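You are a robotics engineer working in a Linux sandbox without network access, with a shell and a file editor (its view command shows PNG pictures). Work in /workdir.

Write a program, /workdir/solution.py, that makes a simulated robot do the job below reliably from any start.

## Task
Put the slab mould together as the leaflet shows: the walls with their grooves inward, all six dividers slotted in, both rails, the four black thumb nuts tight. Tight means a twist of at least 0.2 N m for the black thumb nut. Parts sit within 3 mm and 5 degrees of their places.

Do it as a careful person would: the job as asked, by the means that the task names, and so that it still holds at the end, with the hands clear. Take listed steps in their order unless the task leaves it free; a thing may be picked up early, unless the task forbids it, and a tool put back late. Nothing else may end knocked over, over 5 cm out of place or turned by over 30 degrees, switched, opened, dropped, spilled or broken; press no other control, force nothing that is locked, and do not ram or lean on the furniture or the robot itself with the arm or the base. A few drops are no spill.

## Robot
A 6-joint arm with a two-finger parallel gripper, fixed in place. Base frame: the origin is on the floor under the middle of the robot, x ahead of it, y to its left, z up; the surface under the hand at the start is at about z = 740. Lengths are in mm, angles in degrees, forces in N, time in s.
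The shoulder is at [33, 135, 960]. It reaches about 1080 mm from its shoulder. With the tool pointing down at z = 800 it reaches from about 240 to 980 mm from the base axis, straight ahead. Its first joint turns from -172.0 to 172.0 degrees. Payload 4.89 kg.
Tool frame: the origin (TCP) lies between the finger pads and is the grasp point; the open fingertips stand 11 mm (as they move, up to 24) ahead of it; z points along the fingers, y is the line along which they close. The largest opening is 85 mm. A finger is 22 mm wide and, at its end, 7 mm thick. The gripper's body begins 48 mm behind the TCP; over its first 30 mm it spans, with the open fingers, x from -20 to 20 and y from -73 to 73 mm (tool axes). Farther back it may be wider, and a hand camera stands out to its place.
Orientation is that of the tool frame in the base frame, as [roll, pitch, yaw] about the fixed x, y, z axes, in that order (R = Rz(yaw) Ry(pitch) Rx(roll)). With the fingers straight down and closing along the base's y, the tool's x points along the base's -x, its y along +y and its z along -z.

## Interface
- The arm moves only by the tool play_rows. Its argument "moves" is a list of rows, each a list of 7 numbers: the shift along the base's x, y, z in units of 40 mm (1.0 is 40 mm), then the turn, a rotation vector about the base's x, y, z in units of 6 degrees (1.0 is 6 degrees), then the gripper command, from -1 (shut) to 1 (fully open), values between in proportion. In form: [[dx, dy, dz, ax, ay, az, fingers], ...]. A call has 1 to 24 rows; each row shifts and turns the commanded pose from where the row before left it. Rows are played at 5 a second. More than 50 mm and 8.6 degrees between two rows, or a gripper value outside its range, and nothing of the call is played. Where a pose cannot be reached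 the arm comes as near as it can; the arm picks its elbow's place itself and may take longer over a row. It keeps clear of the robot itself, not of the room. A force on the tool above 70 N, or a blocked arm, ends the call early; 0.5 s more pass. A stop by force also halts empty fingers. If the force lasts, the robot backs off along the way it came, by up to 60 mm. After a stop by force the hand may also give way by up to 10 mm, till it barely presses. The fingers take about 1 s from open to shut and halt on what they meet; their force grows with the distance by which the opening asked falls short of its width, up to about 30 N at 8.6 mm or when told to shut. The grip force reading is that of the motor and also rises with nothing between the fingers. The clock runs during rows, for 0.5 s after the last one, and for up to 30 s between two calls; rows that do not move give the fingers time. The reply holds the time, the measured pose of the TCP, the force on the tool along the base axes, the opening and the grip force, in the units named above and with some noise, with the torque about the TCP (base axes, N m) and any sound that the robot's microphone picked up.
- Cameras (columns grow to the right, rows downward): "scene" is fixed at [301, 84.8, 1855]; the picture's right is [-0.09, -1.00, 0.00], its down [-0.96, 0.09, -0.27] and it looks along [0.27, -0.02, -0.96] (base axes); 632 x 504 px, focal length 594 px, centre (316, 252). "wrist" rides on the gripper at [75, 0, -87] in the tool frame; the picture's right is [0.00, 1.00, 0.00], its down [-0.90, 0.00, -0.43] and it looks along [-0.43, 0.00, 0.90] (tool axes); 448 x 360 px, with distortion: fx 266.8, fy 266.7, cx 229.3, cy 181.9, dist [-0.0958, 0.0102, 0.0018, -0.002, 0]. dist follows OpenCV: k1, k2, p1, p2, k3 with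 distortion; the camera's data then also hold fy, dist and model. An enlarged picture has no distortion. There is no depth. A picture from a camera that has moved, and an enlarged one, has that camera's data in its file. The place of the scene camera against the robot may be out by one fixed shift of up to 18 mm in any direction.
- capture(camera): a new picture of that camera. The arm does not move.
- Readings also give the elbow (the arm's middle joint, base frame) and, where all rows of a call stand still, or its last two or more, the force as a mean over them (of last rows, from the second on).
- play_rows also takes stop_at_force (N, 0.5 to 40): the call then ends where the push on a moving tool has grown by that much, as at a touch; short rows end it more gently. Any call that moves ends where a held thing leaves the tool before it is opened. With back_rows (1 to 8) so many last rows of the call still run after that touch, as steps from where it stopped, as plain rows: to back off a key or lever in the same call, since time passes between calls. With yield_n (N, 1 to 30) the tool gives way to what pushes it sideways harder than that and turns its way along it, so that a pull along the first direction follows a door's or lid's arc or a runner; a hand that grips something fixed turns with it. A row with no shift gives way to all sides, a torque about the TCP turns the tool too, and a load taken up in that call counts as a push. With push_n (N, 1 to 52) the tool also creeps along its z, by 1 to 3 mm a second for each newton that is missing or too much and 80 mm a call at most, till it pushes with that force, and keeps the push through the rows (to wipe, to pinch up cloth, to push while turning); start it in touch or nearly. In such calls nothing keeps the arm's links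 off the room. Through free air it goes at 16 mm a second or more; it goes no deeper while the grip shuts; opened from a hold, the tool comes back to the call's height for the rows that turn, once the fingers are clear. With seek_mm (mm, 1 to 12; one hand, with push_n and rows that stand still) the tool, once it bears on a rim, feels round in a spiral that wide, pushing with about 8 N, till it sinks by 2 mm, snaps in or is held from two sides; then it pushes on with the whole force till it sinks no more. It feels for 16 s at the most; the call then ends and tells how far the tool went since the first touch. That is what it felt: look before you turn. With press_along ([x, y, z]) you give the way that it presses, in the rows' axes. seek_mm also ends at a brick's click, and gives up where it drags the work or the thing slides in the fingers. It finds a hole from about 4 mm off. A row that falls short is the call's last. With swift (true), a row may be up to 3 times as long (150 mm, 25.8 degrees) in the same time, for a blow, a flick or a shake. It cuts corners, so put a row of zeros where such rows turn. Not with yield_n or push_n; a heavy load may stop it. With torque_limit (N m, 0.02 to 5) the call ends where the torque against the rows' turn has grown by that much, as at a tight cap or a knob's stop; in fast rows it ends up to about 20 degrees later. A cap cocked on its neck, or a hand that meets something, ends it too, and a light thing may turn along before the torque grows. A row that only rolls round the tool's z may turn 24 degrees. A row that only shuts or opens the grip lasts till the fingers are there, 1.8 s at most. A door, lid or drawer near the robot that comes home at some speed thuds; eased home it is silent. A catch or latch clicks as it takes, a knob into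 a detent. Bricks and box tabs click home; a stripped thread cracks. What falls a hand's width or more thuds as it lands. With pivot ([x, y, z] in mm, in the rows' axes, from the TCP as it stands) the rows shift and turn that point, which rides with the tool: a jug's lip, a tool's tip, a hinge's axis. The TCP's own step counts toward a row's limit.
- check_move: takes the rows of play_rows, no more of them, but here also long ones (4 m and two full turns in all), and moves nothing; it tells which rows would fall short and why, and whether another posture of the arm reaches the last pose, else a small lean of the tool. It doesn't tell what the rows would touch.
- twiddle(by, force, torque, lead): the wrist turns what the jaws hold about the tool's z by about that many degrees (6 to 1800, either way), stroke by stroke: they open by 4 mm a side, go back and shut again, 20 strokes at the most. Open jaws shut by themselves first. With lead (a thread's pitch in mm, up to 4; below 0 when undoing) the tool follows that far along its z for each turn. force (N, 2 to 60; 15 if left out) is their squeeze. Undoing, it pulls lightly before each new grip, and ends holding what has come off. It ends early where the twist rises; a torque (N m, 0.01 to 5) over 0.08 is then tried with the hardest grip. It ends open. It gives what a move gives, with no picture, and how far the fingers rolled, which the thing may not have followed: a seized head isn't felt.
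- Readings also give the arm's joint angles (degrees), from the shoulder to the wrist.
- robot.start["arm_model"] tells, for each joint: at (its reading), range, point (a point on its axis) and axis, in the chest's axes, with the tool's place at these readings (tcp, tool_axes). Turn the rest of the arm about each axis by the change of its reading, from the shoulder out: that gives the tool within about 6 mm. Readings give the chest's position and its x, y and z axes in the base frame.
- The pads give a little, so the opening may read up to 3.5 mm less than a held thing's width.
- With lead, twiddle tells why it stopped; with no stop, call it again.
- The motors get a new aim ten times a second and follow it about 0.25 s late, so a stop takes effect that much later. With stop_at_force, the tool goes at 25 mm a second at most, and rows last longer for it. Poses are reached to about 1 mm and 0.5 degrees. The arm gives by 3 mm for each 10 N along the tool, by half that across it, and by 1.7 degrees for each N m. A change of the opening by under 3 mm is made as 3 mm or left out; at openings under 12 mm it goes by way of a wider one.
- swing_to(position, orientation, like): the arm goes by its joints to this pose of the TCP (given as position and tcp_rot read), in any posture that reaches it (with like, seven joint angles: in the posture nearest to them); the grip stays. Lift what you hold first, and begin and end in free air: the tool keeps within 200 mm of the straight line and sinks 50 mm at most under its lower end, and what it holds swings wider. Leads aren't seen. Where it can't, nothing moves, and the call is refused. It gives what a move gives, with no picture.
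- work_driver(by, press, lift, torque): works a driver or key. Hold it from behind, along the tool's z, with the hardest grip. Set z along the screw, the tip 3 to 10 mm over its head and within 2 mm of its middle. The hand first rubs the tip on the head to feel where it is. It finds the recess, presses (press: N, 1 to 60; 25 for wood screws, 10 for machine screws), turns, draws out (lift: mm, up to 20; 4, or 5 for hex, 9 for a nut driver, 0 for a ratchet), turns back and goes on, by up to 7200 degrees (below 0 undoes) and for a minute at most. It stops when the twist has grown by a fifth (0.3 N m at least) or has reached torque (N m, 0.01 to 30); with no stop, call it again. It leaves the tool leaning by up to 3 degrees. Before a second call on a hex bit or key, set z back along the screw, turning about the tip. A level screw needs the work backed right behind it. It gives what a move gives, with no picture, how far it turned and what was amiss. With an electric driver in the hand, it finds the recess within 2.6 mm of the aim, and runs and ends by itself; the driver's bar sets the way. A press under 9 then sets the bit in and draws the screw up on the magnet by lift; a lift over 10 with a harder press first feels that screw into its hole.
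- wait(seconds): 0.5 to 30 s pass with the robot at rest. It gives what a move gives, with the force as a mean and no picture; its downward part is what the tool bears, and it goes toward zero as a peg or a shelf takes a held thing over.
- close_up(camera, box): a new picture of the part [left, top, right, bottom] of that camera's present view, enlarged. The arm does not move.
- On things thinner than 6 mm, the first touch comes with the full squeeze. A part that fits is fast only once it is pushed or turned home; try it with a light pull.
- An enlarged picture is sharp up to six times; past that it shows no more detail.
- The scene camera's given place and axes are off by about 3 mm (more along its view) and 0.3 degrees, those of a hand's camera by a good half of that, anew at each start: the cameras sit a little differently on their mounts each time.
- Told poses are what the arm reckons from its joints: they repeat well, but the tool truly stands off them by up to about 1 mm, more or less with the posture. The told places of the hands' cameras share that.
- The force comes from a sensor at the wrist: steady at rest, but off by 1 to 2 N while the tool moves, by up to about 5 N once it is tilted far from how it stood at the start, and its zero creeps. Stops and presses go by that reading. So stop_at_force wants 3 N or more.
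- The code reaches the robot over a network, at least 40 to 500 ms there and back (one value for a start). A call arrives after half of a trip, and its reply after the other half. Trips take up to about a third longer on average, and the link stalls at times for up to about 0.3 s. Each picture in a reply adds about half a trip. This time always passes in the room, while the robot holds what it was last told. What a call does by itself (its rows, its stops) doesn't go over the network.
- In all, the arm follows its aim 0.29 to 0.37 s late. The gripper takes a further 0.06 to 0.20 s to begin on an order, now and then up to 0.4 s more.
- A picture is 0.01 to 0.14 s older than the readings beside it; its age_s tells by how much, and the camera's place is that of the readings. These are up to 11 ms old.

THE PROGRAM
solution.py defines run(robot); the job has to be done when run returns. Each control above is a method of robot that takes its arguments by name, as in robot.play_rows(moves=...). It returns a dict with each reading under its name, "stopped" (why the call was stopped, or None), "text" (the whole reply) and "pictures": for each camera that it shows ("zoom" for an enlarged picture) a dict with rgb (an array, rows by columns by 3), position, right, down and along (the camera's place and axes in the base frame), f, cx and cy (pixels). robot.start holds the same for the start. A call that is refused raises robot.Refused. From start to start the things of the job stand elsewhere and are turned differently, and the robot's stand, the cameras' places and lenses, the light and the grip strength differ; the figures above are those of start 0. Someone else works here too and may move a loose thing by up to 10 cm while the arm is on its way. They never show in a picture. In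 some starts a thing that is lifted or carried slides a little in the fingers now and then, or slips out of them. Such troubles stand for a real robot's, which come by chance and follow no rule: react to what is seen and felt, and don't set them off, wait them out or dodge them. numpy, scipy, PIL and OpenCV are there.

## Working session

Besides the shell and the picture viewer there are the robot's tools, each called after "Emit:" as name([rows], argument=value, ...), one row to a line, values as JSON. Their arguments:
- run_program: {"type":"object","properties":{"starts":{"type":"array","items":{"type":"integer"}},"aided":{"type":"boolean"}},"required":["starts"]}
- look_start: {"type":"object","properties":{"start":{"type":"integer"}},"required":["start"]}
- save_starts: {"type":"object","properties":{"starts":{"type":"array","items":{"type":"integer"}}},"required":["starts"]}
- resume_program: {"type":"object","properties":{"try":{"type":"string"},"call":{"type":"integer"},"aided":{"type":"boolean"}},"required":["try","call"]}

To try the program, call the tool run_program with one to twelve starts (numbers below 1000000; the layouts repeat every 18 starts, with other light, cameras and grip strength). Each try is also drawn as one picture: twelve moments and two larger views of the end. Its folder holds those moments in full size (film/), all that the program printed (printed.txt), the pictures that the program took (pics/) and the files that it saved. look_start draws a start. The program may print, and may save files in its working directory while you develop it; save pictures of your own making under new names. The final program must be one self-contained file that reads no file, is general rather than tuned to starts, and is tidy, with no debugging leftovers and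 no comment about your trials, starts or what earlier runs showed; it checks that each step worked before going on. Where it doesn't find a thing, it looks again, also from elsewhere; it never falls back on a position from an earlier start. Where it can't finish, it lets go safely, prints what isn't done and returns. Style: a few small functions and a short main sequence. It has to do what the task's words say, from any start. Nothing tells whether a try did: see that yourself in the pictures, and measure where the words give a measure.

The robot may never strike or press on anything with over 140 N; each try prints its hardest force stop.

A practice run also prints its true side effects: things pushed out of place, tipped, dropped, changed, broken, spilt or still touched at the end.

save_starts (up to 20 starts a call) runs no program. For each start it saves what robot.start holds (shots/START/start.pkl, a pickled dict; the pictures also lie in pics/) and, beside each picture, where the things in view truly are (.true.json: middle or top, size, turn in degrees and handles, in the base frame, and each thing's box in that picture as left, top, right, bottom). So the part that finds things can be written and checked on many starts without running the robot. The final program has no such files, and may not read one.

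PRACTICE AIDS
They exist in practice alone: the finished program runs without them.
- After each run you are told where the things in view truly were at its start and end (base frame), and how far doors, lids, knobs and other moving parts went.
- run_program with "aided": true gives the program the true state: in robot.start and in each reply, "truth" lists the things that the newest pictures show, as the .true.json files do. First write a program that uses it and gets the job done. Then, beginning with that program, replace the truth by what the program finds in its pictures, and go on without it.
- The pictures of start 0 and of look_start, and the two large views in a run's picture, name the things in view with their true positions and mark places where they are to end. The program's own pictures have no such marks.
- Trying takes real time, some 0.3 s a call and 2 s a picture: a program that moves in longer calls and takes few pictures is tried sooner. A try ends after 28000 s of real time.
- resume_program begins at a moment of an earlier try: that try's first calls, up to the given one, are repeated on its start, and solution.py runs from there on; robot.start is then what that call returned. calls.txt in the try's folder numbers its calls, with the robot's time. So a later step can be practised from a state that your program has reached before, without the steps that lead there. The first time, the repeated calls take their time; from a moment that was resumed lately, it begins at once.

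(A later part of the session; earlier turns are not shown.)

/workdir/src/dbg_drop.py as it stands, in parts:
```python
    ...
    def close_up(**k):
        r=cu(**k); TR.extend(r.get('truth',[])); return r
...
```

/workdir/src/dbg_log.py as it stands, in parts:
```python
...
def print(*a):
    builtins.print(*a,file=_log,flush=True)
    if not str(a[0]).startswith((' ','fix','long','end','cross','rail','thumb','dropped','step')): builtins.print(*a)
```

Emit:
run_program(starts=[216,217,218,219,220,221,222,223,224,225,226,227], aided=false)

```text
start 216: the program ran to its end; ended at 1781 s after 869 calls; force stops 31, the hardest at 92 N; side effects: slab rail is still touched; slab nut is still touched; picture: runs/044_start216/film.png
truly, at the start (base frame, mm): slab mould base middle [625.0, 46.0, 784.0], turned 91.0 degrees; long wall middle [472.0, 322.0, 762.0], turned -90.0 degrees; end wall middle [741.0, -272.0, 762.0], turned -69.0 degrees; long divider middle [615.0, -293.0, 769.0], turned -103.0 degrees; clamp rail middle [710.0, 315.0, 756.0], turned -75.0 degrees; long wall middle [586.0, 364.0, 762.0], turned 83.0 degrees; end wall middle [911.0, -232.0, 762.0], turned -50.0 degrees; long divider middle [648.0, -301.0, 769.0], turned -103.0 degrees; clamp rail middle [763.0, 329.0, 756.0], turned -75.0 degrees; cross divider middle [482.0, -263.0, 769.0], turned -103.0 degrees; cross divider middle [515.0, -271.0, 769.0], turned -103.0 degrees; cross divider middle [548.0, -278.0, 769.0], turned -103.0 degrees; cross divider middle [581.0, -286.0, 769.0], turned -103.0 degrees; black thumb nut middle [849.0, 460.0, 748.0], turned -30.0 degrees; black thumb nut middle [813.0, 533.0, 748.0], turned 155.0 degrees; black thumb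 nut middle [845.0, 287.0, 748.0], turned 120.0 degrees
truly, at the end (base frame, mm): slab mould base middle [496.0, 437.0, 862.0], turned 61.0 degrees; long wall middle [420.0, 468.0, 820.0], turned 61.0 degrees; end wall middle [550.0, 536.0, 831.0], turned -22.0 degrees; long divider middle [474.0, 447.0, 847.0], turned -118.0 degrees; clamp rail middle [543.0, 547.0, 855.0], turned 158.0 degrees; long wall middle [573.0, 406.0, 900.0], turned -119.0 degrees; end wall middle [443.0, 338.0, 889.0], turned 158.0 degrees; long divider middle [520.0, 429.0, 870.0], turned -118.0 degrees; clamp rail middle [435.0, 349.0, 912.0], turned 158.0 degrees; cross divider middle [466.0, 383.0, 875.0], turned -22.0 degrees; cross divider middle [527.0, 495.0, 842.0], turned -22.0 degrees; cross divider middle [507.0, 458.0, 853.0], turned -22.0 degrees; cross divider middle [487.0, 420.0, 864.0], turned -22.0 degrees; black thumb nut middle [849.0, 460.0, 748.0], turned -30.0 degrees; black thumb nut middle [813.0, 533.0, 748.0], turned 155.0 degrees; black thumb nut middle [510.0, 322.0, 963.0], turned 27.0 degrees
w 6: the force on the tool passed its limit at 89 N (the readings are from after the stop)
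thumb nut: stopped in row 5: the force on the tool passed its limit at 70 N (the readings are from after the stop)
thumb nut: stopped in row 6: the force on the tool passed its limit at 92 N (the readings are from after the stop)
thumb nut: stopped in row 6: the force on the tool passed its limit at 86 N (the readings are from after the stop)
thumb nut: stopped in row 6: the force on the tool passed its limit at 88 N (the readings are from after the stop)
thumb nut: stopped in row 6: the force on the tool passed its limit at 89 N (the readings are from after the stop)
thumb nut: stopped in row 6: the force on the tool passed its limit at 86 N (the readings are from after the stop)
thumb nut: stopped in row 6: the force on the tool passed its limit at 86 N (the readings are from after the stop)
thumb nut: stopped in row 5: the force on the tool passed its limit at 70 N (the readings are from after the stop)
thumb nut: stopped in row 6: the force on the tool passed its limit at 86 N (the readings are from after the stop)
thumb nut: stopped in row 5: the force on the tool passed its limit at 70 N (the readings are from after the stop)
thumb nut: stopped in row 6: the force on the tool passed its limit at 87 N (the readings are from after the stop)
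thumb nut: stopped in row 6: the force on the tool passed its limit at 88 N (the readings are from after the stop)
thumb nut: stopped in row 6: the force on the tool passed its limit at 82 N (the readings are from after the stop)
thumb nut: stopped in row 6: the force on the tool passed its limit at 86 N (the readings are from after the stop)
thumb nut: stopped in row 6: the force on the tool passed its limit at 88 N (the readings are from after the stop)
thumb nut: stopped in row 6: the force on the tool passed its limit at 88 N (the readings are from after the stop)
thumb nut: stopped in row 6: the force on the tool passed its limit at 89 N (the readings are from after the stop)
thumb nut: stopped in row 6: the force on the tool passed its limit at 88 N (the readings are from after the stop)
thumb nut: stopped in row 5: the force on the tool passed its limit at 70 N (the readings are from after the stop)
thumb nut: stopped in row 6: the force on the tool passed its limit at 86 N (the readings are from after the stop)
Stopped: the thumb nut will not go into its place. Not in place: thumb nut, thumb nut, thumb nut, thumb nut.

start 217: the program ran to its end; ended at 1909 s after 778 calls; force stops 0; side effects: none; picture: runs/044_start217/film.png
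truly, at the start (base frame, mm): slab mould base middle [602.0, -31.0, 784.0], turned -87.0 degrees; long wall middle [411.0, 307.0, 762.0], turned 62.0 degrees; end wall middle [771.0, -288.0, 762.0], turned -81.0 degrees; long divider middle [655.0, -320.0, 769.0], turned -89.0 degrees; clamp rail middle [681.0, 280.0, 756.0], turned -78.0 degrees; long wall middle [570.0, 300.0, 762.0], turned 91.0 degrees; end wall middle [878.0, -322.0, 762.0], turned -80.0 degrees; long divider middle [689.0, -320.0, 769.0], turned -89.0 degrees; clamp rail middle [734.0, 291.0, 756.0], turned -78.0 degrees; cross divider middle [519.0, -322.0, 769.0], turned -89.0 degrees; cross divider middle [553.0, -321.0, 769.0], turned -89.0 degrees; cross divider middle [587.0, -321.0, 769.0], turned -89.0 degrees; cross divider middle [621.0, -321.0, 769.0], turned -89.0 degrees; black thumb nut middle [774.0, 492.0, 748.0], turned 95.0 degrees; black thumb nut middle [830.0, 270.0, 748.0], turned -161.0 degrees; black thumb nut middle [783.0, 54.0, 748.0], turned -3.0 degrees
truly, at the end (base frame, mm): slab mould base middle [601.0, -30.0, 784.0], turned -87.0 degrees; long wall middle [692.0, -25.0, 782.0], turned -87.0 degrees; end wall middle [595.0, 86.0, 782.0], turned 3.0 degrees; long divider middle [574.0, -32.0, 782.0], turned -87.0 degrees; clamp rail middle [594.0, 86.0, 809.0], turned 3.0 degrees; long wall middle [510.0, -36.0, 782.0], turned 93.0 degrees; end wall middle [608.0, -146.0, 782.0], turned -177.0 degrees; long divider middle [628.0, -29.0, 782.0], turned -87.0 degrees; clamp rail middle [608.0, -145.0, 809.0], turned 3.0 degrees; cross divider middle [605.0, -96.0, 782.0], turned 3.0 degrees; cross divider middle [597.0, 36.0, 782.0], turned 3.0 degrees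; cross divider middle [603.0, -52.0, 782.0], turned 4.0 degrees; cross divider middle [600.0, -9.0, 782.0], turned 4.0 degrees; black thumb nut middle [687.0, 91.0, 822.0], turned 29.0 degrees; black thumb nut middle [501.0, 80.0, 822.0], turned 160.0 degrees; black thumb nut middle [701.0, -140.0, 822.0], turned -67.0 degrees
The mould is together and its nuts are tight.

start 218: the program ran to its end; ended at 2449 s after 1001 calls; force stops 0; side effects: none; picture: runs/044_start218/film.png
truly, at the start (base frame, mm): slab mould base middle [439.0, -231.0, 784.0], turned -98.0 degrees; long wall middle [537.0, 133.0, 762.0], turned 85.0 degrees; end wall middle [834.0, -536.0, 762.0], turned 53.0 degrees; long divider middle [706.0, -603.0, 769.0], turned -97.0 degrees; clamp rail middle [668.0, 73.0, 756.0], turned -78.0 degrees; long wall middle [601.0, 96.0, 762.0], turned 89.0 degrees; end wall middle [679.0, -387.0, 762.0], turned -25.0 degrees; long divider middle [740.0, -607.0, 769.0], turned -97.0 degrees; clamp rail middle [721.0, 85.0, 756.0], turned -78.0 degrees; cross divider middle [571.0, -588.0, 769.0], turned -97.0 degrees; cross divider middle [605.0, -591.0, 769.0], turned -97.0 degrees; cross divider middle [638.0, -595.0, 769.0], turned -97.0 degrees; cross divider middle [672.0, -599.0, 769.0], turned -97.0 degrees; black thumb nut middle [652.0, -130.0, 748.0], turned 99.0 degrees; black thumb nut middle [752.0, -309.0, 748.0], turned -80.0 degrees; black thumb nut middle [679.0, -211.0, 748.0], turned -58.0 degrees
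truly, at the end (base frame, mm): slab mould base middle [438.0, -230.0, 784.0], turned -98.0 degrees; long wall middle [528.0, -243.0, 782.0], turned -98.0 degrees; end wall middle [422.0, -345.0, 782.0], turned 172.0 degrees; long divider middle [412.0, -227.0, 782.0], turned -98.0 degrees; clamp rail middle [455.0, -115.0, 809.0], turned -8.0 degrees; long wall middle [348.0, -217.0, 782.0], turned 82.0 degrees; end wall middle [455.0, -115.0, 782.0], turned -8.0 degrees; long divider middle [465.0, -235.0, 782.0], turned -98.0 degrees; clamp rail middle [421.0, -345.0, 809.0], turned -8.0 degrees; cross divider middle [429.0, -296.0, 782.0], turned -8.0 degrees; cross divider middle [442.0, -209.0, 782.0], turned -8.0 degrees; cross divider middle [436.0, -253.0, 782.0], turned -8.0 degrees; cross divider middle [448.0, -166.0, 782.0], turned -8.0 degrees; black thumb nut middle [547.0, -129.0, 822.0], turned 171.0 degrees; black thumb nut middle [513.0, -358.0, 822.0], turned 55.0 degrees; black thumb nut middle [328.0, -331.0, 822.0], turned -155.0 degrees
cross divider: one cross divider is missing
thumb nut: the thumb nut needs a better grip
The mould is together and its nuts are tight.

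start 219: the program ran to its end; ended at 1929 s after 909 calls; force stops 0; side effects: none; picture: runs/044_start219/film.png
truly, at the start (base frame, mm): slab mould base middle [480.0, -217.0, 784.0], turned 144.0 degrees; long wall middle [702.0, -23.0, 762.0], turned -170.0 degrees; end wall middle [668.0, -431.0, 762.0], turned -144.0 degrees; long divider middle [394.0, -534.0, 769.0], turned -134.0 degrees; clamp rail middle [933.0, -83.0, 756.0], turned -138.0 degrees; long wall middle [882.0, -39.0, 762.0], turned 44.0 degrees; end wall middle [607.0, -757.0, 762.0], turned 114.0 degrees; long divider middle [418.0, -557.0, 769.0], turned -134.0 degrees; clamp rail middle [969.0, -123.0, 756.0], turned -138.0 degrees; cross divider middle [296.0, -440.0, 769.0], turned -134.0 degrees; cross divider middle [320.0, -463.0, 769.0], turned -134.0 degrees; cross divider middle [345.0, -487.0, 769.0], turned -134.0 degrees; cross divider middle [369.0, -510.0, 769.0], turned -134.0 degrees; black thumb nut middle [877.0, -271.0, 748.0], turned -180.0 degrees; black thumb nut middle [810.0, -232.0, 748.0], turned -137.0 degrees; black thumb nut middle [954.0, -229.0, 748.0], turned 88.0 degrees
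truly, at the end (base frame, mm): slab mould base middle [479.0, -216.0, 784.0], turned 144.0 degrees; long wall middle [534.0, -142.0, 782.0], turned -36.0 degrees; end wall middle [574.0, -284.0, 782.0], turned -126.0 degrees; long divider middle [496.0, -194.0, 782.0], turned -36.0 degrees; clamp rail middle [573.0, -285.0, 809.0], turned 54.0 degrees; long wall middle [426.0, -290.0, 782.0], turned 144.0 degrees; end wall middle [386.0, -148.0, 782.0], turned 54.0 degrees; long divider middle [465.0, -238.0, 782.0], turned -36.0 degrees; clamp rail middle [386.0, -148.0, 809.0], turned 54.0 degrees; cross divider middle [498.0, -229.0, 782.0], turned -126.0 degrees; cross divider middle [462.0, -203.0, 782.0], turned -126.0 degrees; cross divider middle [533.0, -255.0, 782.0], turned -126.0 degrees; cross divider middle [426.0, -178.0, 782.0], turned -126.0 degrees; black thumb nut middle [628.0, -209.0, 822.0], turned 143.0 degrees; black thumb nut middle [331.0, -223.0, 822.0], turned 156.0 degrees; black thumb nut middle [441.0, -72.0, 822.0], turned -100.0 degrees
thumb nut: the thumb nut needs a better grip
thumb nut: the thumb nut needs a better grip
The mould is together and its nuts are tight.

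start 220: the program ran to its end; ended at 2505 s after 945 calls; force stops 1, the hardest at 70 N; side effects: none; picture: runs/044_start220/film.png
truly, at the start (base frame, mm): slab mould base middle [578.0, -226.0, 784.0], turned -92.0 degrees; long wall middle [345.0, -136.0, 762.0], turned 62.0 degrees; end wall middle [435.0, -542.0, 762.0], turned -122.0 degrees; long divider middle [661.0, -527.0, 769.0], turned -91.0 degrees; clamp rail middle [587.0, 142.0, 756.0], turned -94.0 degrees; long wall middle [391.0, 137.0, 762.0], turned 170.0 degrees; end wall middle [851.0, -522.0, 762.0], turned 138.0 degrees; long divider middle [695.0, -527.0, 769.0], turned -91.0 degrees; clamp rail middle [641.0, 138.0, 756.0], turned -94.0 degrees; cross divider middle [525.0, -526.0, 769.0], turned -91.0 degrees; cross divider middle [559.0, -526.0, 769.0], turned -91.0 degrees; cross divider middle [593.0, -527.0, 769.0], turned -91.0 degrees; cross divider middle [627.0, -527.0, 769.0], turned -91.0 degrees; black thumb nut middle [732.0, 140.0, 748.0], turned -111.0 degrees; black thumb nut middle [820.0, 63.0, 748.0], turned -93.0 degrees; black thumb nut middle [608.0, 1.0, 748.0], turned -11.0 degrees
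truly, at the end (base frame, mm): slab mould base middle [578.0, -223.0, 784.0], turned -92.0 degrees; long wall middle [487.0, -220.0, 782.0], turned 88.0 degrees; end wall middle [582.0, -108.0, 782.0], turned 178.0 degrees; long divider middle [551.0, -223.0, 782.0], turned -92.0 degrees; clamp rail middle [583.0, -107.0, 809.0], turned 178.0 degrees; long wall middle [668.0, -226.0, 782.0], turned -92.0 degrees; end wall middle [573.0, -339.0, 782.0], turned 178.0 degrees; long divider middle [605.0, -225.0, 782.0], turned -92.0 degrees; clamp rail middle [574.0, -339.0, 809.0], turned 178.0 degrees; cross divider middle [575.0, -290.0, 782.0], turned -2.0 degrees; cross divider middle [578.0, -201.0, 782.0], turned -2.0 degrees; cross divider middle [577.0, -246.0, 782.0], turned -2.0 degrees; cross divider middle [581.0, -158.0, 782.0], turned -2.0 degrees; black thumb nut middle [676.0, -111.0, 822.0], turned -172.0 degrees; black thumb nut middle [480.0, -335.0, 822.0], turned 165.0 degrees; black thumb nut middle [666.0, -343.0, 822.0], turned -66.0 degrees
long wall: the fingers met something
end wall: stopped in row 10: the held thing left the tool
The mould is together and its nuts are tight.

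start 221: the program ran to its end; ended at 2052 s after 901 calls; force stops 0; side effects: none; picture: runs/044_start221/film.png
truly, at the start (base frame, mm): slab mould base middle [649.0, -155.0, 784.0], turned -174.0 degrees; long wall middle [403.0, 28.0, 762.0], turned -109.0 degrees; end wall middle [769.0, -421.0, 762.0], turned -92.0 degrees; long divider middle [649.0, -460.0, 769.0], turned -105.0 degrees; clamp rail middle [683.0, 141.0, 756.0], turned -85.0 degrees; long wall middle [606.0, 171.0, 762.0], turned 89.0 degrees; end wall middle [892.0, -501.0, 762.0], turned -14.0 degrees; long divider middle [682.0, -469.0, 769.0], turned -105.0 degrees; clamp rail middle [737.0, 146.0, 756.0], turned -85.0 degrees; cross divider middle [518.0, -425.0, 769.0], turned -105.0 degrees; cross divider middle [550.0, -433.0, 769.0], turned -105.0 degrees; cross divider middle [583.0, -442.0, 769.0], turned -105.0 degrees; cross divider middle [616.0, -451.0, 769.0], turned -105.0 degrees; black thumb nut middle [752.0, 373.0, 748.0], turned -121.0 degrees; black thumb nut middle [835.0, 131.0, 748.0], turned -172.0 degrees; black thumb nut middle [505.0, 21.0, 748.0], turned 146.0 degrees
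truly, at the end (base frame, mm): slab mould base middle [648.0, -155.0, 784.0], turned -174.0 degrees; long wall middle [639.0, -64.0, 782.0], turned 6.0 degrees; end wall middle [763.0, -143.0, 782.0], turned -84.0 degrees; long divider middle [645.0, -128.0, 782.0], turned 6.0 degrees; clamp rail middle [763.0, -142.0, 809.0], turned 96.0 degrees; long wall middle [658.0, -245.0, 782.0], turned -174.0 degrees; end wall middle [533.0, -166.0, 782.0], turned 96.0 degrees; long divider middle [651.0, -182.0, 782.0], turned 6.0 degrees; clamp rail middle [532.0, -166.0, 809.0], turned -84.0 degrees; cross divider middle [626.0, -157.0, 782.0], turned -84.0 degrees; cross divider middle [670.0, -153.0, 782.0], turned -84.0 degrees; cross divider middle [713.0, -148.0, 782.0], turned -84.0 degrees; black thumb nut middle [773.0, -236.0, 822.0], turned 85.0 degrees; black thumb nut middle [542.0, -259.0, 822.0], turned 87.0 degrees; black thumb nut middle [754.0, -50.0, 822.0], turned -105.0 degrees; slab mould leaflet middle [924.0, -145.0, 873.0], turned -91.0 degrees
long wall: stopped in row 5: the held thing left the tool
cross divider: stopped in row 4: the held thing left the tool
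The mould is together and its nuts are tight.

start 222: the program ran to its end; ended at 2132 s after 878 calls; force stops 0; side effects: none; picture: runs/044_start222/film.png
truly, at the start (base frame, mm): slab mould base middle [606.0, -152.0, 784.0], turned 93.0 degrees; long wall middle [316.0, 45.0, 762.0], turned -116.0 degrees; end wall middle [709.0, -439.0, 762.0], turned -88.0 degrees; long divider middle [611.0, -452.0, 769.0], turned -100.0 degrees; clamp rail middle [652.0, 133.0, 756.0], turned -72.0 degrees; long wall middle [550.0, 184.0, 762.0], turned 81.0 degrees; end wall middle [877.0, -484.0, 762.0], turned 153.0 degrees; long divider middle [644.0, -458.0, 769.0], turned -100.0 degrees; clamp rail middle [704.0, 150.0, 756.0], turned -72.0 degrees; cross divider middle [477.0, -428.0, 769.0], turned -100.0 degrees; cross divider middle [510.0, -434.0, 769.0], turned -100.0 degrees; cross divider middle [544.0, -440.0, 769.0], turned -100.0 degrees; cross divider middle [577.0, -446.0, 769.0], turned -100.0 degrees; black thumb nut middle [850.0, 200.0, 748.0], turned 1.0 degrees; black thumb nut middle [678.0, 305.0, 748.0], turned 95.0 degrees; black thumb nut middle [753.0, 289.0, 748.0], turned 130.0 degrees
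truly, at the end (base frame, mm): slab mould base middle [604.0, -152.0, 784.0], turned 93.0 degrees; long wall middle [695.0, -147.0, 782.0], turned -87.0 degrees; end wall middle [599.0, -36.0, 782.0], turned 3.0 degrees; long divider middle [577.0, -153.0, 782.0], turned -87.0 degrees; clamp rail middle [599.0, -36.0, 809.0], turned 2.0 degrees; long wall middle [513.0, -156.0, 782.0], turned 92.0 degrees; end wall middle [610.0, -268.0, 782.0], turned -177.0 degrees; long divider middle [631.0, -151.0, 782.0], turned -87.0 degrees; clamp rail middle [610.0, -267.0, 809.0], turned 3.0 degrees; cross divider middle [607.0, -218.0, 782.0], turned 2.0 degrees; cross divider middle [602.0, -86.0, 782.0], turned 3.0 degrees; cross divider middle [604.0, -130.0, 782.0], turned 3.0 degrees; cross divider middle [605.0, -174.0, 782.0], turned 3.0 degrees; black thumb nut middle [703.0, -263.0, 822.0], turned -55.0 degrees; black thumb nut middle [516.0, -272.0, 822.0], turned 2.0 degrees; black thumb nut middle [692.0, -32.0, 822.0], turned 74.0 degrees
end wall: stopped in row 5: the held thing left the tool
long divider: stopped in row 1: the held thing left the tool
The mould is together and its nuts are tight.

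start 223: the program ran to its end; ended at 1877 s after 907 calls; force stops 0; side effects: none; picture: runs/044_start223/film.png
truly, at the start (base frame, mm): slab mould base middle [561.0, -196.0, 784.0], turned 3.0 degrees; long wall middle [639.0, 129.0, 762.0], turned -81.0 degrees; end wall middle [804.0, -496.0, 762.0], turned -59.0 degrees; long divider middle [642.0, -448.0, 769.0], turned -63.0 degrees; clamp rail middle [751.0, 143.0, 756.0], turned -75.0 degrees; long wall middle [448.0, 99.0, 762.0], turned 88.0 degrees; end wall middle [813.0, -249.0, 762.0], turned -108.0 degrees; long divider middle [672.0, -433.0, 769.0], turned -63.0 degrees; clamp rail middle [803.0, 157.0, 756.0], turned -75.0 degrees; cross divider middle [521.0, -510.0, 769.0], turned -63.0 degrees; cross divider middle [551.0, -495.0, 769.0], turned -63.0 degrees; cross divider middle [581.0, -479.0, 769.0], turned -63.0 degrees; cross divider middle [612.0, -464.0, 769.0], turned -63.0 degrees; black thumb nut middle [813.0, -127.0, 748.0], turned 178.0 degrees; black thumb nut middle [888.0, -20.0, 748.0], turned 11.0 degrees; black thumb nut middle [885.0, -218.0, 748.0], turned -140.0 degrees
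truly, at the end (base frame, mm): slab mould base middle [560.0, -195.0, 784.0], turned 3.0 degrees; long wall middle [565.0, -285.0, 782.0], turned -178.0 degrees; end wall middle [445.0, -199.0, 782.0], turned 92.0 degrees; long divider middle [562.0, -222.0, 782.0], turned 2.0 degrees; clamp rail middle [676.0, -190.0, 809.0], turned -87.0 degrees; long wall middle [557.0, -103.0, 782.0], turned 2.0 degrees; end wall middle [677.0, -190.0, 782.0], turned -87.0 degrees; long divider middle [559.0, -168.0, 782.0], turned 2.0 degrees; clamp rail middle [445.0, -200.0, 809.0], turned -87.0 degrees; cross divider middle [495.0, -197.0, 782.0], turned -87.0 degrees; cross divider middle [626.0, -192.0, 782.0], turned -88.0 degrees; cross divider middle [538.0, -196.0, 782.0], turned -87.0 degrees; cross divider middle [582.0, -194.0, 782.0], turned -88.0 degrees; black thumb nut middle [449.0, -293.0, 822.0], turned 106.0 degrees; black thumb nut middle [680.0, -283.0, 822.0], turned -58.0 degrees; black thumb nut middle [672.0, -96.0, 822.0], turned 178.0 degrees
thumb nut: the fingers missed the thumb nut
The mould is together and its nuts are tight.

start 224: the program ran to its end; ended at 1913 s after 918 calls; force stops 0; side effects: none; picture: runs/044_start224/film.png
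truly, at the start (base frame, mm): slab mould base middle [418.0, -188.0, 784.0], turned -6.0 degrees; long wall middle [356.0, 265.0, 762.0], turned 142.0 degrees; end wall middle [342.0, -476.0, 762.0], turned 136.0 degrees; long divider middle [639.0, -441.0, 769.0], turned -94.0 degrees; clamp rail middle [645.0, 121.0, 756.0], turned -89.0 degrees; long wall middle [507.0, 111.0, 762.0], turned 94.0 degrees; end wall middle [882.0, -374.0, 762.0], turned -3.0 degrees; long divider middle [673.0, -443.0, 769.0], turned -94.0 degrees; clamp rail middle [699.0, 122.0, 756.0], turned -89.0 degrees; cross divider middle [504.0, -432.0, 769.0], turned -94.0 degrees; cross divider middle [538.0, -434.0, 769.0], turned -94.0 degrees; cross divider middle [572.0, -436.0, 769.0], turned -94.0 degrees; cross divider middle [605.0, -438.0, 769.0], turned -94.0 degrees; black thumb nut middle [692.0, 426.0, 748.0], turned -128.0 degrees; black thumb nut middle [871.0, 209.0, 748.0], turned 171.0 degrees; black thumb nut middle [758.0, 169.0, 748.0], turned -71.0 degrees
truly, at the end (base frame, mm): slab mould base middle [417.0, -186.0, 784.0], turned -6.0 degrees; long wall middle [426.0, -96.0, 782.0], turned -6.0 degrees; end wall middle [301.0, -175.0, 782.0], turned 84.0 degrees; long divider middle [414.0, -215.0, 782.0], turned -6.0 degrees; clamp rail middle [301.0, -174.0, 809.0], turned -96.0 degrees; long wall middle [407.0, -278.0, 782.0], turned 174.0 degrees; end wall middle [532.0, -200.0, 782.0], turned -96.0 degrees; long divider middle [420.0, -161.0, 782.0], turned -6.0 degrees; clamp rail middle [532.0, -199.0, 809.0], turned -96.0 degrees; cross divider middle [395.0, -186.0, 782.0], turned -96.0 degrees; cross divider middle [439.0, -191.0, 782.0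], turned -96.0 degrees; cross divider middle [351.0, -181.0, 782.0], turned -96.0 degrees; cross divider middle [482.0, -195.0, 782.0], turned -96.0 degrees; black thumb nut middle [311.0, -81.0, 822.0], turned -21.0 degrees; black thumb nut middle [523.0, -291.0, 822.0], turned 93.0 degrees; black thumb nut middle [292.0, -267.0, 822.0], turned -175.0 degrees
thumb nut: the thumb nut needs a better grip
The mould is together and its nuts are tight.

start 225: the program ran to its end; ended at 1930 s after 884 calls; force stops 0; side effects: none; picture: runs/044_start225/film.png
truly, at the start (base frame, mm): slab mould base middle [537.0, -104.0, 784.0], turned -91.0 degrees; long wall middle [355.0, 279.0, 762.0], turned -127.0 degrees; end wall middle [674.0, -416.0, 762.0], turned -104.0 degrees; long divider middle [528.0, -404.0, 769.0], turned -108.0 degrees; clamp rail middle [620.0, 166.0, 756.0], turned -90.0 degrees; long wall middle [530.0, 225.0, 762.0], turned 104.0 degrees; end wall middle [830.0, -409.0, 762.0], turned -163.0 degrees; long divider middle [561.0, -414.0, 769.0], turned -108.0 degrees; clamp rail middle [674.0, 166.0, 756.0], turned -90.0 degrees; cross divider middle [399.0, -360.0, 769.0], turned -108.0 degrees; cross divider middle [432.0, -371.0, 769.0], turned -108.0 degrees; cross divider middle [464.0, -382.0, 769.0], turned -108.0 degrees; cross divider middle [496.0, -393.0, 769.0], turned -108.0 degrees; black thumb nut middle [863.0, 288.0, 748.0], turned -70.0 degrees; black thumb nut middle [626.0, 400.0, 748.0], turned -51.0 degrees; black thumb nut middle [790.0, 204.0, 748.0], turned 153.0 degrees
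truly, at the end (base frame, mm): slab mould base middle [536.0, -103.0, 784.0], turned -92.0 degrees; long wall middle [627.0, -105.0, 782.0], turned -92.0 degrees; end wall middle [540.0, 13.0, 782.0], turned -2.0 degrees; long divider middle [509.0, -102.0, 782.0], turned -92.0 degrees; clamp rail middle [539.0, 13.0, 809.0], turned 178.0 degrees; long wall middle [445.0, -100.0, 782.0], turned 89.0 degrees; end wall middle [533.0, -219.0, 782.0], turned 178.0 degrees; long divider middle [563.0, -104.0, 782.0], turned -92.0 degrees; clamp rail middle [532.0, -219.0, 809.0], turned -2.0 degrees; cross divider middle [538.0, -36.0, 782.0], turned -2.0 degrees; cross divider middle [535.0, -125.0, 782.0], turned -2.0 degrees; cross divider middle [537.0, -81.0, 782.0], turned -2.0 degrees; cross divider middle [534.0, -169.0, 782.0], turned -2.0 degrees; black thumb nut middle [439.0, -217.0, 822.0], turned -151.0 degrees; black thumb nut middle [633.0, 10.0, 822.0], turned -111.0 degrees; black thumb nut middle [446.0, 15.0, 822.0], turned 31.0 degrees
The mould is together and its nuts are tight.

start 226: the program ran to its end; ended at 2044 s after 789 calls; force stops 0; side effects: none; picture: runs/044_start226/film.png
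truly, at the start (base frame, mm): slab mould base middle [620.0, -68.0, 784.0], turned -81.0 degrees; long wall middle [549.0, 307.0, 762.0], turned -95.0 degrees; end wall middle [704.0, -342.0, 762.0], turned -71.0 degrees; long divider middle [536.0, -367.0, 769.0], turned -96.0 degrees; clamp rail middle [627.0, 267.0, 756.0], turned -96.0 degrees; long wall middle [379.0, 107.0, 762.0], turned 89.0 degrees; end wall middle [861.0, -341.0, 762.0], turned -159.0 degrees; long divider middle [570.0, -370.0, 769.0], turned -96.0 degrees; clamp rail middle [680.0, 262.0, 756.0], turned -96.0 degrees; cross divider middle [401.0, -353.0, 769.0], turned -96.0 degrees; cross divider middle [435.0, -356.0, 769.0], turned -96.0 degrees; cross divider middle [468.0, -360.0, 769.0], turned -96.0 degrees; cross divider middle [502.0, -363.0, 769.0], turned -96.0 degrees; black thumb nut middle [631.0, 407.0, 748.0], turned 114.0 degrees; black thumb nut middle [833.0, 261.0, 748.0], turned -78.0 degrees; black thumb nut middle [648.0, 463.0, 748.0], turned -95.0 degrees
truly, at the end (base frame, mm): slab mould base middle [619.0, -67.0, 784.0], turned -81.0 degrees; long wall middle [710.0, -52.0, 782.0], turned -81.0 degrees; end wall middle [601.0, 49.0, 782.0], turned 9.0 degrees; long divider middle [647.0, -62.0, 782.0], turned -81.0 degrees; clamp rail middle [638.0, -181.0, 809.0], turned -171.0 degrees; long wall middle [529.0, -80.0, 782.0], turned 99.0 degrees; end wall middle [639.0, -181.0, 782.0], turned -171.0 degrees; long divider middle [593.0, -71.0, 782.0], turned -81.0 degrees; clamp rail middle [601.0, 48.0, 809.0], turned -171.0 degrees; cross divider middle [631.0, -132.0, 782.0], turned 9.0 degrees; cross divider middle [610.0, -1.0, 782.0], turned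 9.0 degrees; cross divider middle [624.0, -88.0, 782.0], turned 9.0 degrees; cross divider middle [616.0, -44.0, 782.0], turned 9.0 degrees; black thumb nut middle [509.0, 33.0, 822.0], turned 27.0 degrees; black thumb nut middle [730.0, -167.0, 822.0], turned -164.0 degrees; black thumb nut middle [693.0, 63.0, 822.0], turned 178.0 degrees
The mould is together and its nuts are tight.

start 227: the program ran to its end; ended at 1989 s after 902 calls; force stops 0; side effects: none; picture: runs/044_start227/film.png
truly, at the start (base frame, mm): slab mould base middle [619.0, 143.0, 784.0], turned -179.0 degrees; long wall middle [416.0, 471.0, 762.0], turned -39.0 degrees; end wall middle [790.0, -137.0, 762.0], turned -92.0 degrees; long divider middle [627.0, -135.0, 769.0], turned -85.0 degrees; clamp rail middle [648.0, 475.0, 756.0], turned -78.0 degrees; long wall middle [577.0, 501.0, 762.0], turned 90.0 degrees; end wall middle [935.0, -144.0, 762.0], turned -25.0 degrees; long divider middle [660.0, -132.0, 769.0], turned -85.0 degrees; clamp rail middle [701.0, 486.0, 756.0], turned -78.0 degrees; cross divider middle [491.0, -148.0, 769.0], turned -85.0 degrees; cross divider middle [525.0, -145.0, 769.0], turned -85.0 degrees; cross divider middle [559.0, -141.0, 769.0], turned -85.0 degrees; cross divider middle [593.0, -138.0, 769.0], turned -85.0 degrees; black thumb nut middle [808.0, 574.0, 748.0], turned 69.0 degrees; black thumb nut middle [680.0, 319.0, 748.0], turned 70.0 degrees; black thumb nut middle [618.0, 312.0, 748.0], turned -9.0 degrees
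truly, at the end (base frame, mm): slab mould base middle [617.0, 143.0, 784.0], turned -179.0 degrees; long wall middle [620.0, 52.0, 782.0], turned -179.0 degrees; end wall middle [734.0, 145.0, 782.0], turned -88.0 degrees; long divider middle [619.0, 116.0, 782.0], turned 1.0 degrees; clamp rail middle [734.0, 146.0, 809.0], turned 91.0 degrees; long wall middle [615.0, 234.0, 782.0], turned 1.0 degrees; end wall middle [502.0, 141.0, 782.0], turned 92.0 degrees; long divider middle [617.0, 170.0, 782.0], turned 1.0 degrees; clamp rail middle [502.0, 140.0, 809.0], turned 91.0 degrees; cross divider middle [684.0, 144.0, 782.0], turned -88.0 degrees; cross divider middle [552.0, 141.0, 782.0], turned 92.0 degrees; cross divider middle [596.0, 143.0, 782.0], turned -88.0 degrees; cross divider middle [640.0, 143.0, 782.0], turned -88.0 degrees; black thumb nut middle [736.0, 53.0, 822.0], turned -132.0 degrees; black thumb nut middle [499.0, 234.0, 822.0], turned -22.0 degrees; black thumb nut middle [731.0, 239.0, 822.0], turned -100.0 degrees
cross divider: stopped in row 8: the held thing left the tool
thumb nut: the thumb nut needs a better grip
The mould is together and its nuts are tight.
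```

View /workdir/runs/044_start216/film.png

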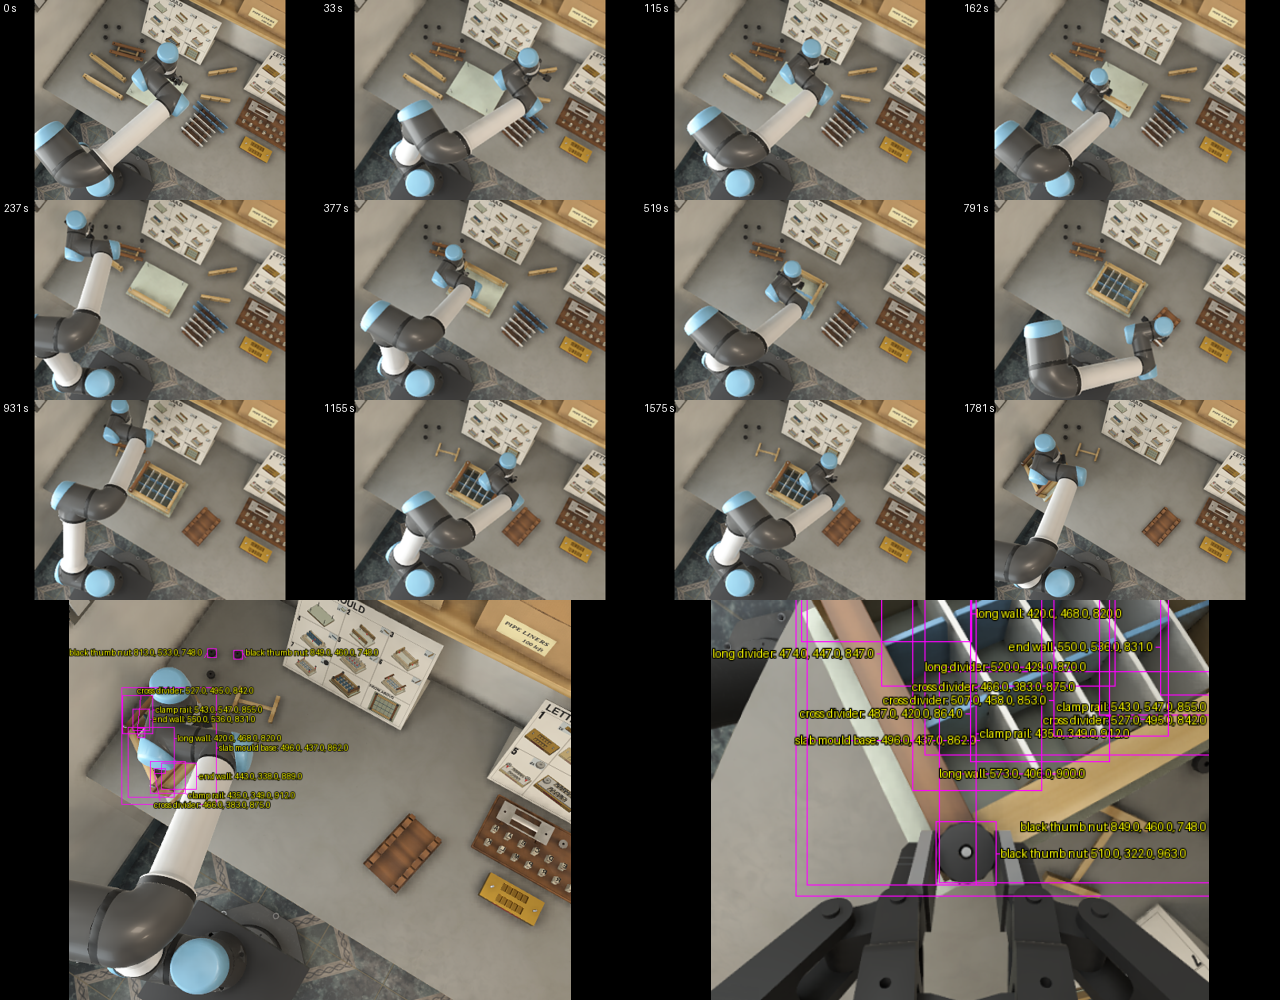

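```bash
cd /workdir; cat runs/044_start216/printed.txt | cut -c1-160 | head -12; ls runs/044_start216; grep -n twiddle runs/044_start216/calls.txt | cut -c1-300; wc -l runs/044_start216/calls.txt
```

```text
long wall: the fingers met something
thumb nut: the nut does not get tight
thumb nut: stopped in row 6: the force on the tool passed its limit at 85 N (the readings are from after the stop)
thumb nut: stopped in row 5: the force on the tool passed its limit at 70 N (the readings are from after the stop)
thumb nut: stopped in row 6: the force on the tool passed its limit at 88 N (the readings are from after the stop)
thumb nut: stopped in row 6: the force on the tool passed its limit at 89 N (the readings are from after the stop)
thumb nut: stopped in row 6: the force on the tool passed its limit at 87 N (the readings are from after the stop)
thumb nut: stopped in row 6: the force on the tool passed its limit at 90 N (the readings are from after the stop)
thumb nut: stopped in row 5: the force on the tool passed its limit at 70 N (the readings are from after the stop)
thumb nut: stopped in row 5: the force on the tool passed its limit at 70 N (the readings are from after the stop)
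thumb nut: stopped in row 6: the force on the tool passed its limit at 89 N (the readings are from after the stop)
thumb nut: stopped in row 5: the force on the tool passed its limit at 70 N (the readings are from after the stop)
calls.txt
film
film.png
pics
printed.txt
solution.py
760:760 1084.8 s twiddle
762:762 1155.0 s twiddle
764:764 1228.7 s twiddle
766:766 1300.5 s twiddle
768:768 1363.7 s twiddle
770:770 1443.5 s twiddle
772:772 1513.0 s twiddle
774:774 1575.0 s twiddle
869 runs/044_start216/calls.txt
```

```bash
cd /workdir; sed -n 715,800p runs/044_start216/calls.txt | tr '\n' ';'; echo; ls runs/044_start216/pics | tail -30; ls runs/044_start216/film
```

```text
715 958.6 s close_up;716 960.3 s play_rows;717 960.4 s close_up;718 962.1 s play_rows;719 962.1 s close_up;720 962.2 s close_up;721 962.3 s close_up;722 965.8 s play_rows;723 967.7 s play_rows;724 970.0 s play_rows;725 971.4 s play_rows;726 973.1 s play_rows;727 976.6 s play_rows;728 977.4 s play_rows;729 978.7 s play_rows;730 979.6 s play_rows;731 985.1 s play_rows;732 985.1 s close_up;733 986.7 s play_rows;734 991.0 s play_rows;735 994.1 s play_rows;736 995.9 s play_rows;737 996.0 s close_up;738 998.5 s play_rows;739 999.7 s play_rows;740 1004.6 s play_rows;741 1004.7 s close_up;742 1004.8 s close_up;743 1004.9 s close_up;744 1005.0 s close_up;745 1005.1 s close_up;746 1006.3 s play_rows;747 1008.8 s play_rows;748 1008.8 s close_up;749 1010.5 s play_rows;750 1010.5 s close_up;751 1012.2 s play_rows;752 1012.3 s close_up;753 1014.0 s play_rows;754 1014.0 s close_up;755 1015.8 s play_rows;756 1015.8 s close_up;757 1015.9 s close_up;758 1019.6 s play_rows;759 1020.7 s play_rows;760 1084.8 s twiddle;761 1089.9 s play_rows;762 1155.0 s twiddle;763 1160.0 s play_rows;764 1228.7 s twiddle;765 1233.8 s play_rows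;766 1300.5 s twiddle;767 1302.4 s play_rows;768 1363.7 s twiddle;769 1365.6 s play_rows;770 1443.5 s twiddle;771 1445.5 s play_rows;772 1513.0 s twiddle;773 1515.3 s play_rows;774 1575.0 s twiddle;775 1580.1 s play_rows;776 1581.4 s play_rows;777 1582.7 s play_rows;778 1583.5 s play_rows;779 1589.0 s play_rows;780 1590.9 s play_rows;781 1590.9 s close_up;782 1595.2 s play_rows;783 1595.2 s close_up;784 1599.6 s play_rows;785 1599.6 s close_up;786 1603.9 s play_rows;787 1604.0 s close_up;788 1610.5 s play_rows;789 1613.6 s play_rows;790 1613.7 s close_up;791 1618.0 s play_rows;792 1618.0 s close_up;793 1622.3 s play_rows;794 1622.3 s close_up;795 1626.7 s play_rows;796 1626.8 s close_up;797 1634.1 s play_rows;798 1635.1 s play_rows;799 1636.4 s play_rows;800 1637.7 s play_rows;
800_zoom.json
800_zoom.png
802_zoom.json
802_zoom.png
804_zoom.json
804_zoom.png
806_zoom.json
806_zoom.png
808_zoom.json
808_zoom.png
809_zoom.json
809_zoom.png
839_zoom.json
839_zoom.png
841_zoom.json
841_zoom.png
843_zoom.json
843_zoom.png
845_zoom.json
845_zoom.png
848_zoom.json
848_zoom.png
850_zoom.json
850_zoom.png
852_zoom.json
852_zoom.png
854_zoom.json
854_zoom.png
861_zoom.json
861_zoom.png
00_0s.png
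01_33s.png
02_115s.png
03_162s.png
04_237s.png
05_377s.png
06_519s.png
07_791s.png
08_931s.png
09_1155s.png
10_1575s.png
11_1781s.png
```

```bash
cd /workdir; grep -h -i -E "twiddle|rolled" runs/039_start*/log.txt | head -30 | cut -c1-330; cat src/dbg_log.py
```

```text
  twiddle [  0.4   0.8   3.4   0.6  -0.4 159.9] None 1060.0 7
  twiddle [  0.6   1.    2.4   1.2  -0.4 159.8] None 1060.0 7
  twiddle [ 0.3  0.2  0.8  0.3  0.2 64.2] it turns too hard, or the strokes slip, at about 0.29 N m 218.0 4
  twiddle [  0.9   0.8   0.8   1.   -0.1 158.1] None 880.0 6
  twiddle [ 0.9  0.9  1.6 -0.1  0.1 45.7] the twist at the wrist rose to the torque asked for 585.0 10
  twiddle [  0.8  -0.2   2.1   0.2  -0.2 159.5] None 1060.0 7
  twiddle [  1.8  -0.3   1.3  -0.4  -0.6 159.5] None 1060.0 7
  twiddle [  1.4   0.2  -0.1  -0.1   0.3 114.9] None 654.0 8
  twiddle [ 1.8 -0.3 -0.1 -0.   0.2 29.8] the twist at the wrist rose to the torque asked for 209.0 4
  twiddle [  0.   -0.    1.7  -0.2  -0.7 159.4] None 1060.0 7
  twiddle [ -0.   -0.1   1.2   0.9  -0.6 160.4] None 1060.0 7
  twiddle [-0.2 -0.2  0.8  0.2  0.2  9.1] the twist at the wrist rose to the torque asked for 351.0 7
  twiddle [  0.7  -0.2  -0.7   0.4  -1.4 139.6] None 1040.0 7
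  twiddle [  0.2  -0.1   1.   -0.9   0.5 139.6] None 1040.0 7
  twiddle [  0.5   1.3   1.1  -0.2  -0.5 -99.6] the twist at the wrist rose to the torque asked for 774.0 9
  twiddle [  0.9  -0.3   2.7   0.3  -1.  149.8] None 1050.0 7
  twiddle [  0.4  -0.3   3.5   1.5   0.4 149.9] None 1050.0 7
  twiddle [ 0.8 -0.7 -0.2  0.1  0.2 96.3] the twist at the wrist rose to the torque asked for 85.0 3
  twiddle [  1.3  -0.7   2.1   1.5  -0.2 159.2] None 1060.0 7
  twiddle [  1.1  -0.4   2.5   0.9  -0.4 160. ] None 1060.0 7
  twiddle [ 1.4 -0.   1.4  0.2  0.3 53. ] None 397.0 9
  twiddle [ 1.1 -0.1  0.3  0.4  0.2 56.7] None 397.0 8
  twiddle [ 1.2 -0.4  0.8  0.3  0.  30.5] the twist at the wrist rose to the torque asked for 188.0 6
  twiddle [  1.   -0.2   1.7   1.3  -0.6 159.1] None 1060.0 7
  twiddle [  1.6   0.    1.9  -0.5  -1.3 159.3] None 1060.0 7
  twiddle [ 0.8 -0.   0.5  0.2 -0.3  8.1] the twist at the wrist rose to the torque asked for 161.0 4
  twiddle [  1.2  -0.    1.8   0.4   1.4 159.8] None 1060.0 7
  twiddle [  1.2   0.7   1.9  -0.2  -1.2 159.3] None 1060.0 7
  twiddle [ 1.3  0.4  0.8  0.2  0.2 63.2] None 577.0 7
  twiddle [-0.2  0.2 -0.3  0.  -0.3  7.6] the twist at the wrist rose to the torque asked for 0.0 2


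import os,time
np.set_printoptions(suppress=True,linewidth=200)
_fit=fit; _n=[0]
def fit(pieces,T,views,blockers,sigma):
    T2,share=_fit(pieces,T,views,blockers,sigma)
    if views and views[0].f>300 and (SAVE_ALL or share<0.7):
        _n[0]+=1
        cv2.imwrite('fit%03d_%s_%02d.jpg'%(_n[0],pieces[-1][0].name.replace(' ','')+str(len(pieces)),int(share*99)),montage([overlay(pieces,T2,v,blockers) for v in views],3))
    return T2,share
SAVE_ALL=False
import sys,builtins
_log=open('log.txt','w')
def print(*a):
    builtins.print(*a,file=_log,flush=True)
    if not str(a[0]).startswith((' ','fix','long','end','cross','rail','thumb','dropped','step')): builtins.print(*a)
```

```bash
cd /workdir; ls runs/044_start216/pics/*.png | sed 's/.*\///' | awk -F_ '$1>=730' | tr '\n' ' '; cat > tmp/mont.py <<'E'
import sys,cv2,numpy as np
out,*fs=sys.argv[1:]
ims=[cv2.resize(cv2.imread(f),(448,360)) for f in fs]
for im,f in zip(ims,fs): cv2.putText(im,f.split('/')[-1],(4,16),0,.5,(0,255,255),1)
while len(ims)%3: ims.append(np.zeros_like(ims[0]))
cv2.imwrite(out,np.vstack([np.hstack(ims[k:k+3]) for k in range(0,len(ims),3)]))
E
cat src/dbg_nut.py
```

```text
731_zoom.png 732_zoom.png 733_zoom.png 745_zoom.png 746_zoom.png 751_zoom.png 755_zoom.png 756_zoom.png 758_zoom.png 759_zoom.png 760_zoom.png 761_zoom.png 764_zoom.png 766_zoom.png 768_zoom.png 770_zoom.png 771_zoom.png 772_zoom.png 784_zoom.png 789_zoom.png 793_zoom.png 794_zoom.png 795_zoom.png 796_zoom.png 797_zoom.png 800_zoom.png 802_zoom.png 804_zoom.png 806_zoom.png 808_zoom.png 809_zoom.png 839_zoom.png 841_zoom.png 843_zoom.png 845_zoom.png 848_zoom.png 850_zoom.png 852_zoom.png 854_zoom.png 861_zoom.png 

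import pickle
def resumed(robot):
    now=robot.start
    robot.start=pickle.load(open('/workdir/shots/4/start.pkl','rb'))
    job=Job(robot); arm=job.arm
    arm.fix=twist([-1.17,-0.95,-3.76,0.07,0.11,-0.18]); arm.mount[:3,3]=[75.08,0.05,-87.65]; arm.bias=np.array([.9,0,0])
    arm.read(robot.wait(seconds=0.5)); arm.opening=arm.state['grip_width']
    job.base=job.plane=pose(578,-226,FLOOR,-92)@twist([0,0,0,.1,.05,0]); job.boards=[pose(758,-218,740,-92.7)]
    job.placed=[(s,seat) for s,seats,_,_ in STEPS[:5] for seat in seats]
    job.loose=[(NUT,pose(x,y,NUT.rest)) for x,y in ((608,1),(701,41),(732,139),(820,63))]
    return job
def run(robot):
    job=resumed(robot); arm=job.arm
    job.inspect()
    shape,seats,mate,slide=STEPS[5]
    for k in range(2):
        print(shape.name, k, job.arm.state['clock'])
        job.fit_part(shape, seats[k:], mate, slide)
```

```bash
cd /workdir; cat > solution.py <<'E'
import numpy as np, cv2
def run(robot):
    r=robot.start
    print(r['text'])
    p=robot.capture(camera='wrist')['pictures']['wrist']
    for k in range(2):
        r=robot.twiddle(by=1800,lead=1.0,torque=0.35)
        print(r['text'])
        robot.close_up(camera='wrist',box=[150,170,310,300])
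E
python3 tmp/mont.py tmp/m.png runs/044_start216/pics/{768,770,772,784,789,793,794,795,796,797,800,802}_zoom.png
```

```text
(no output)
```

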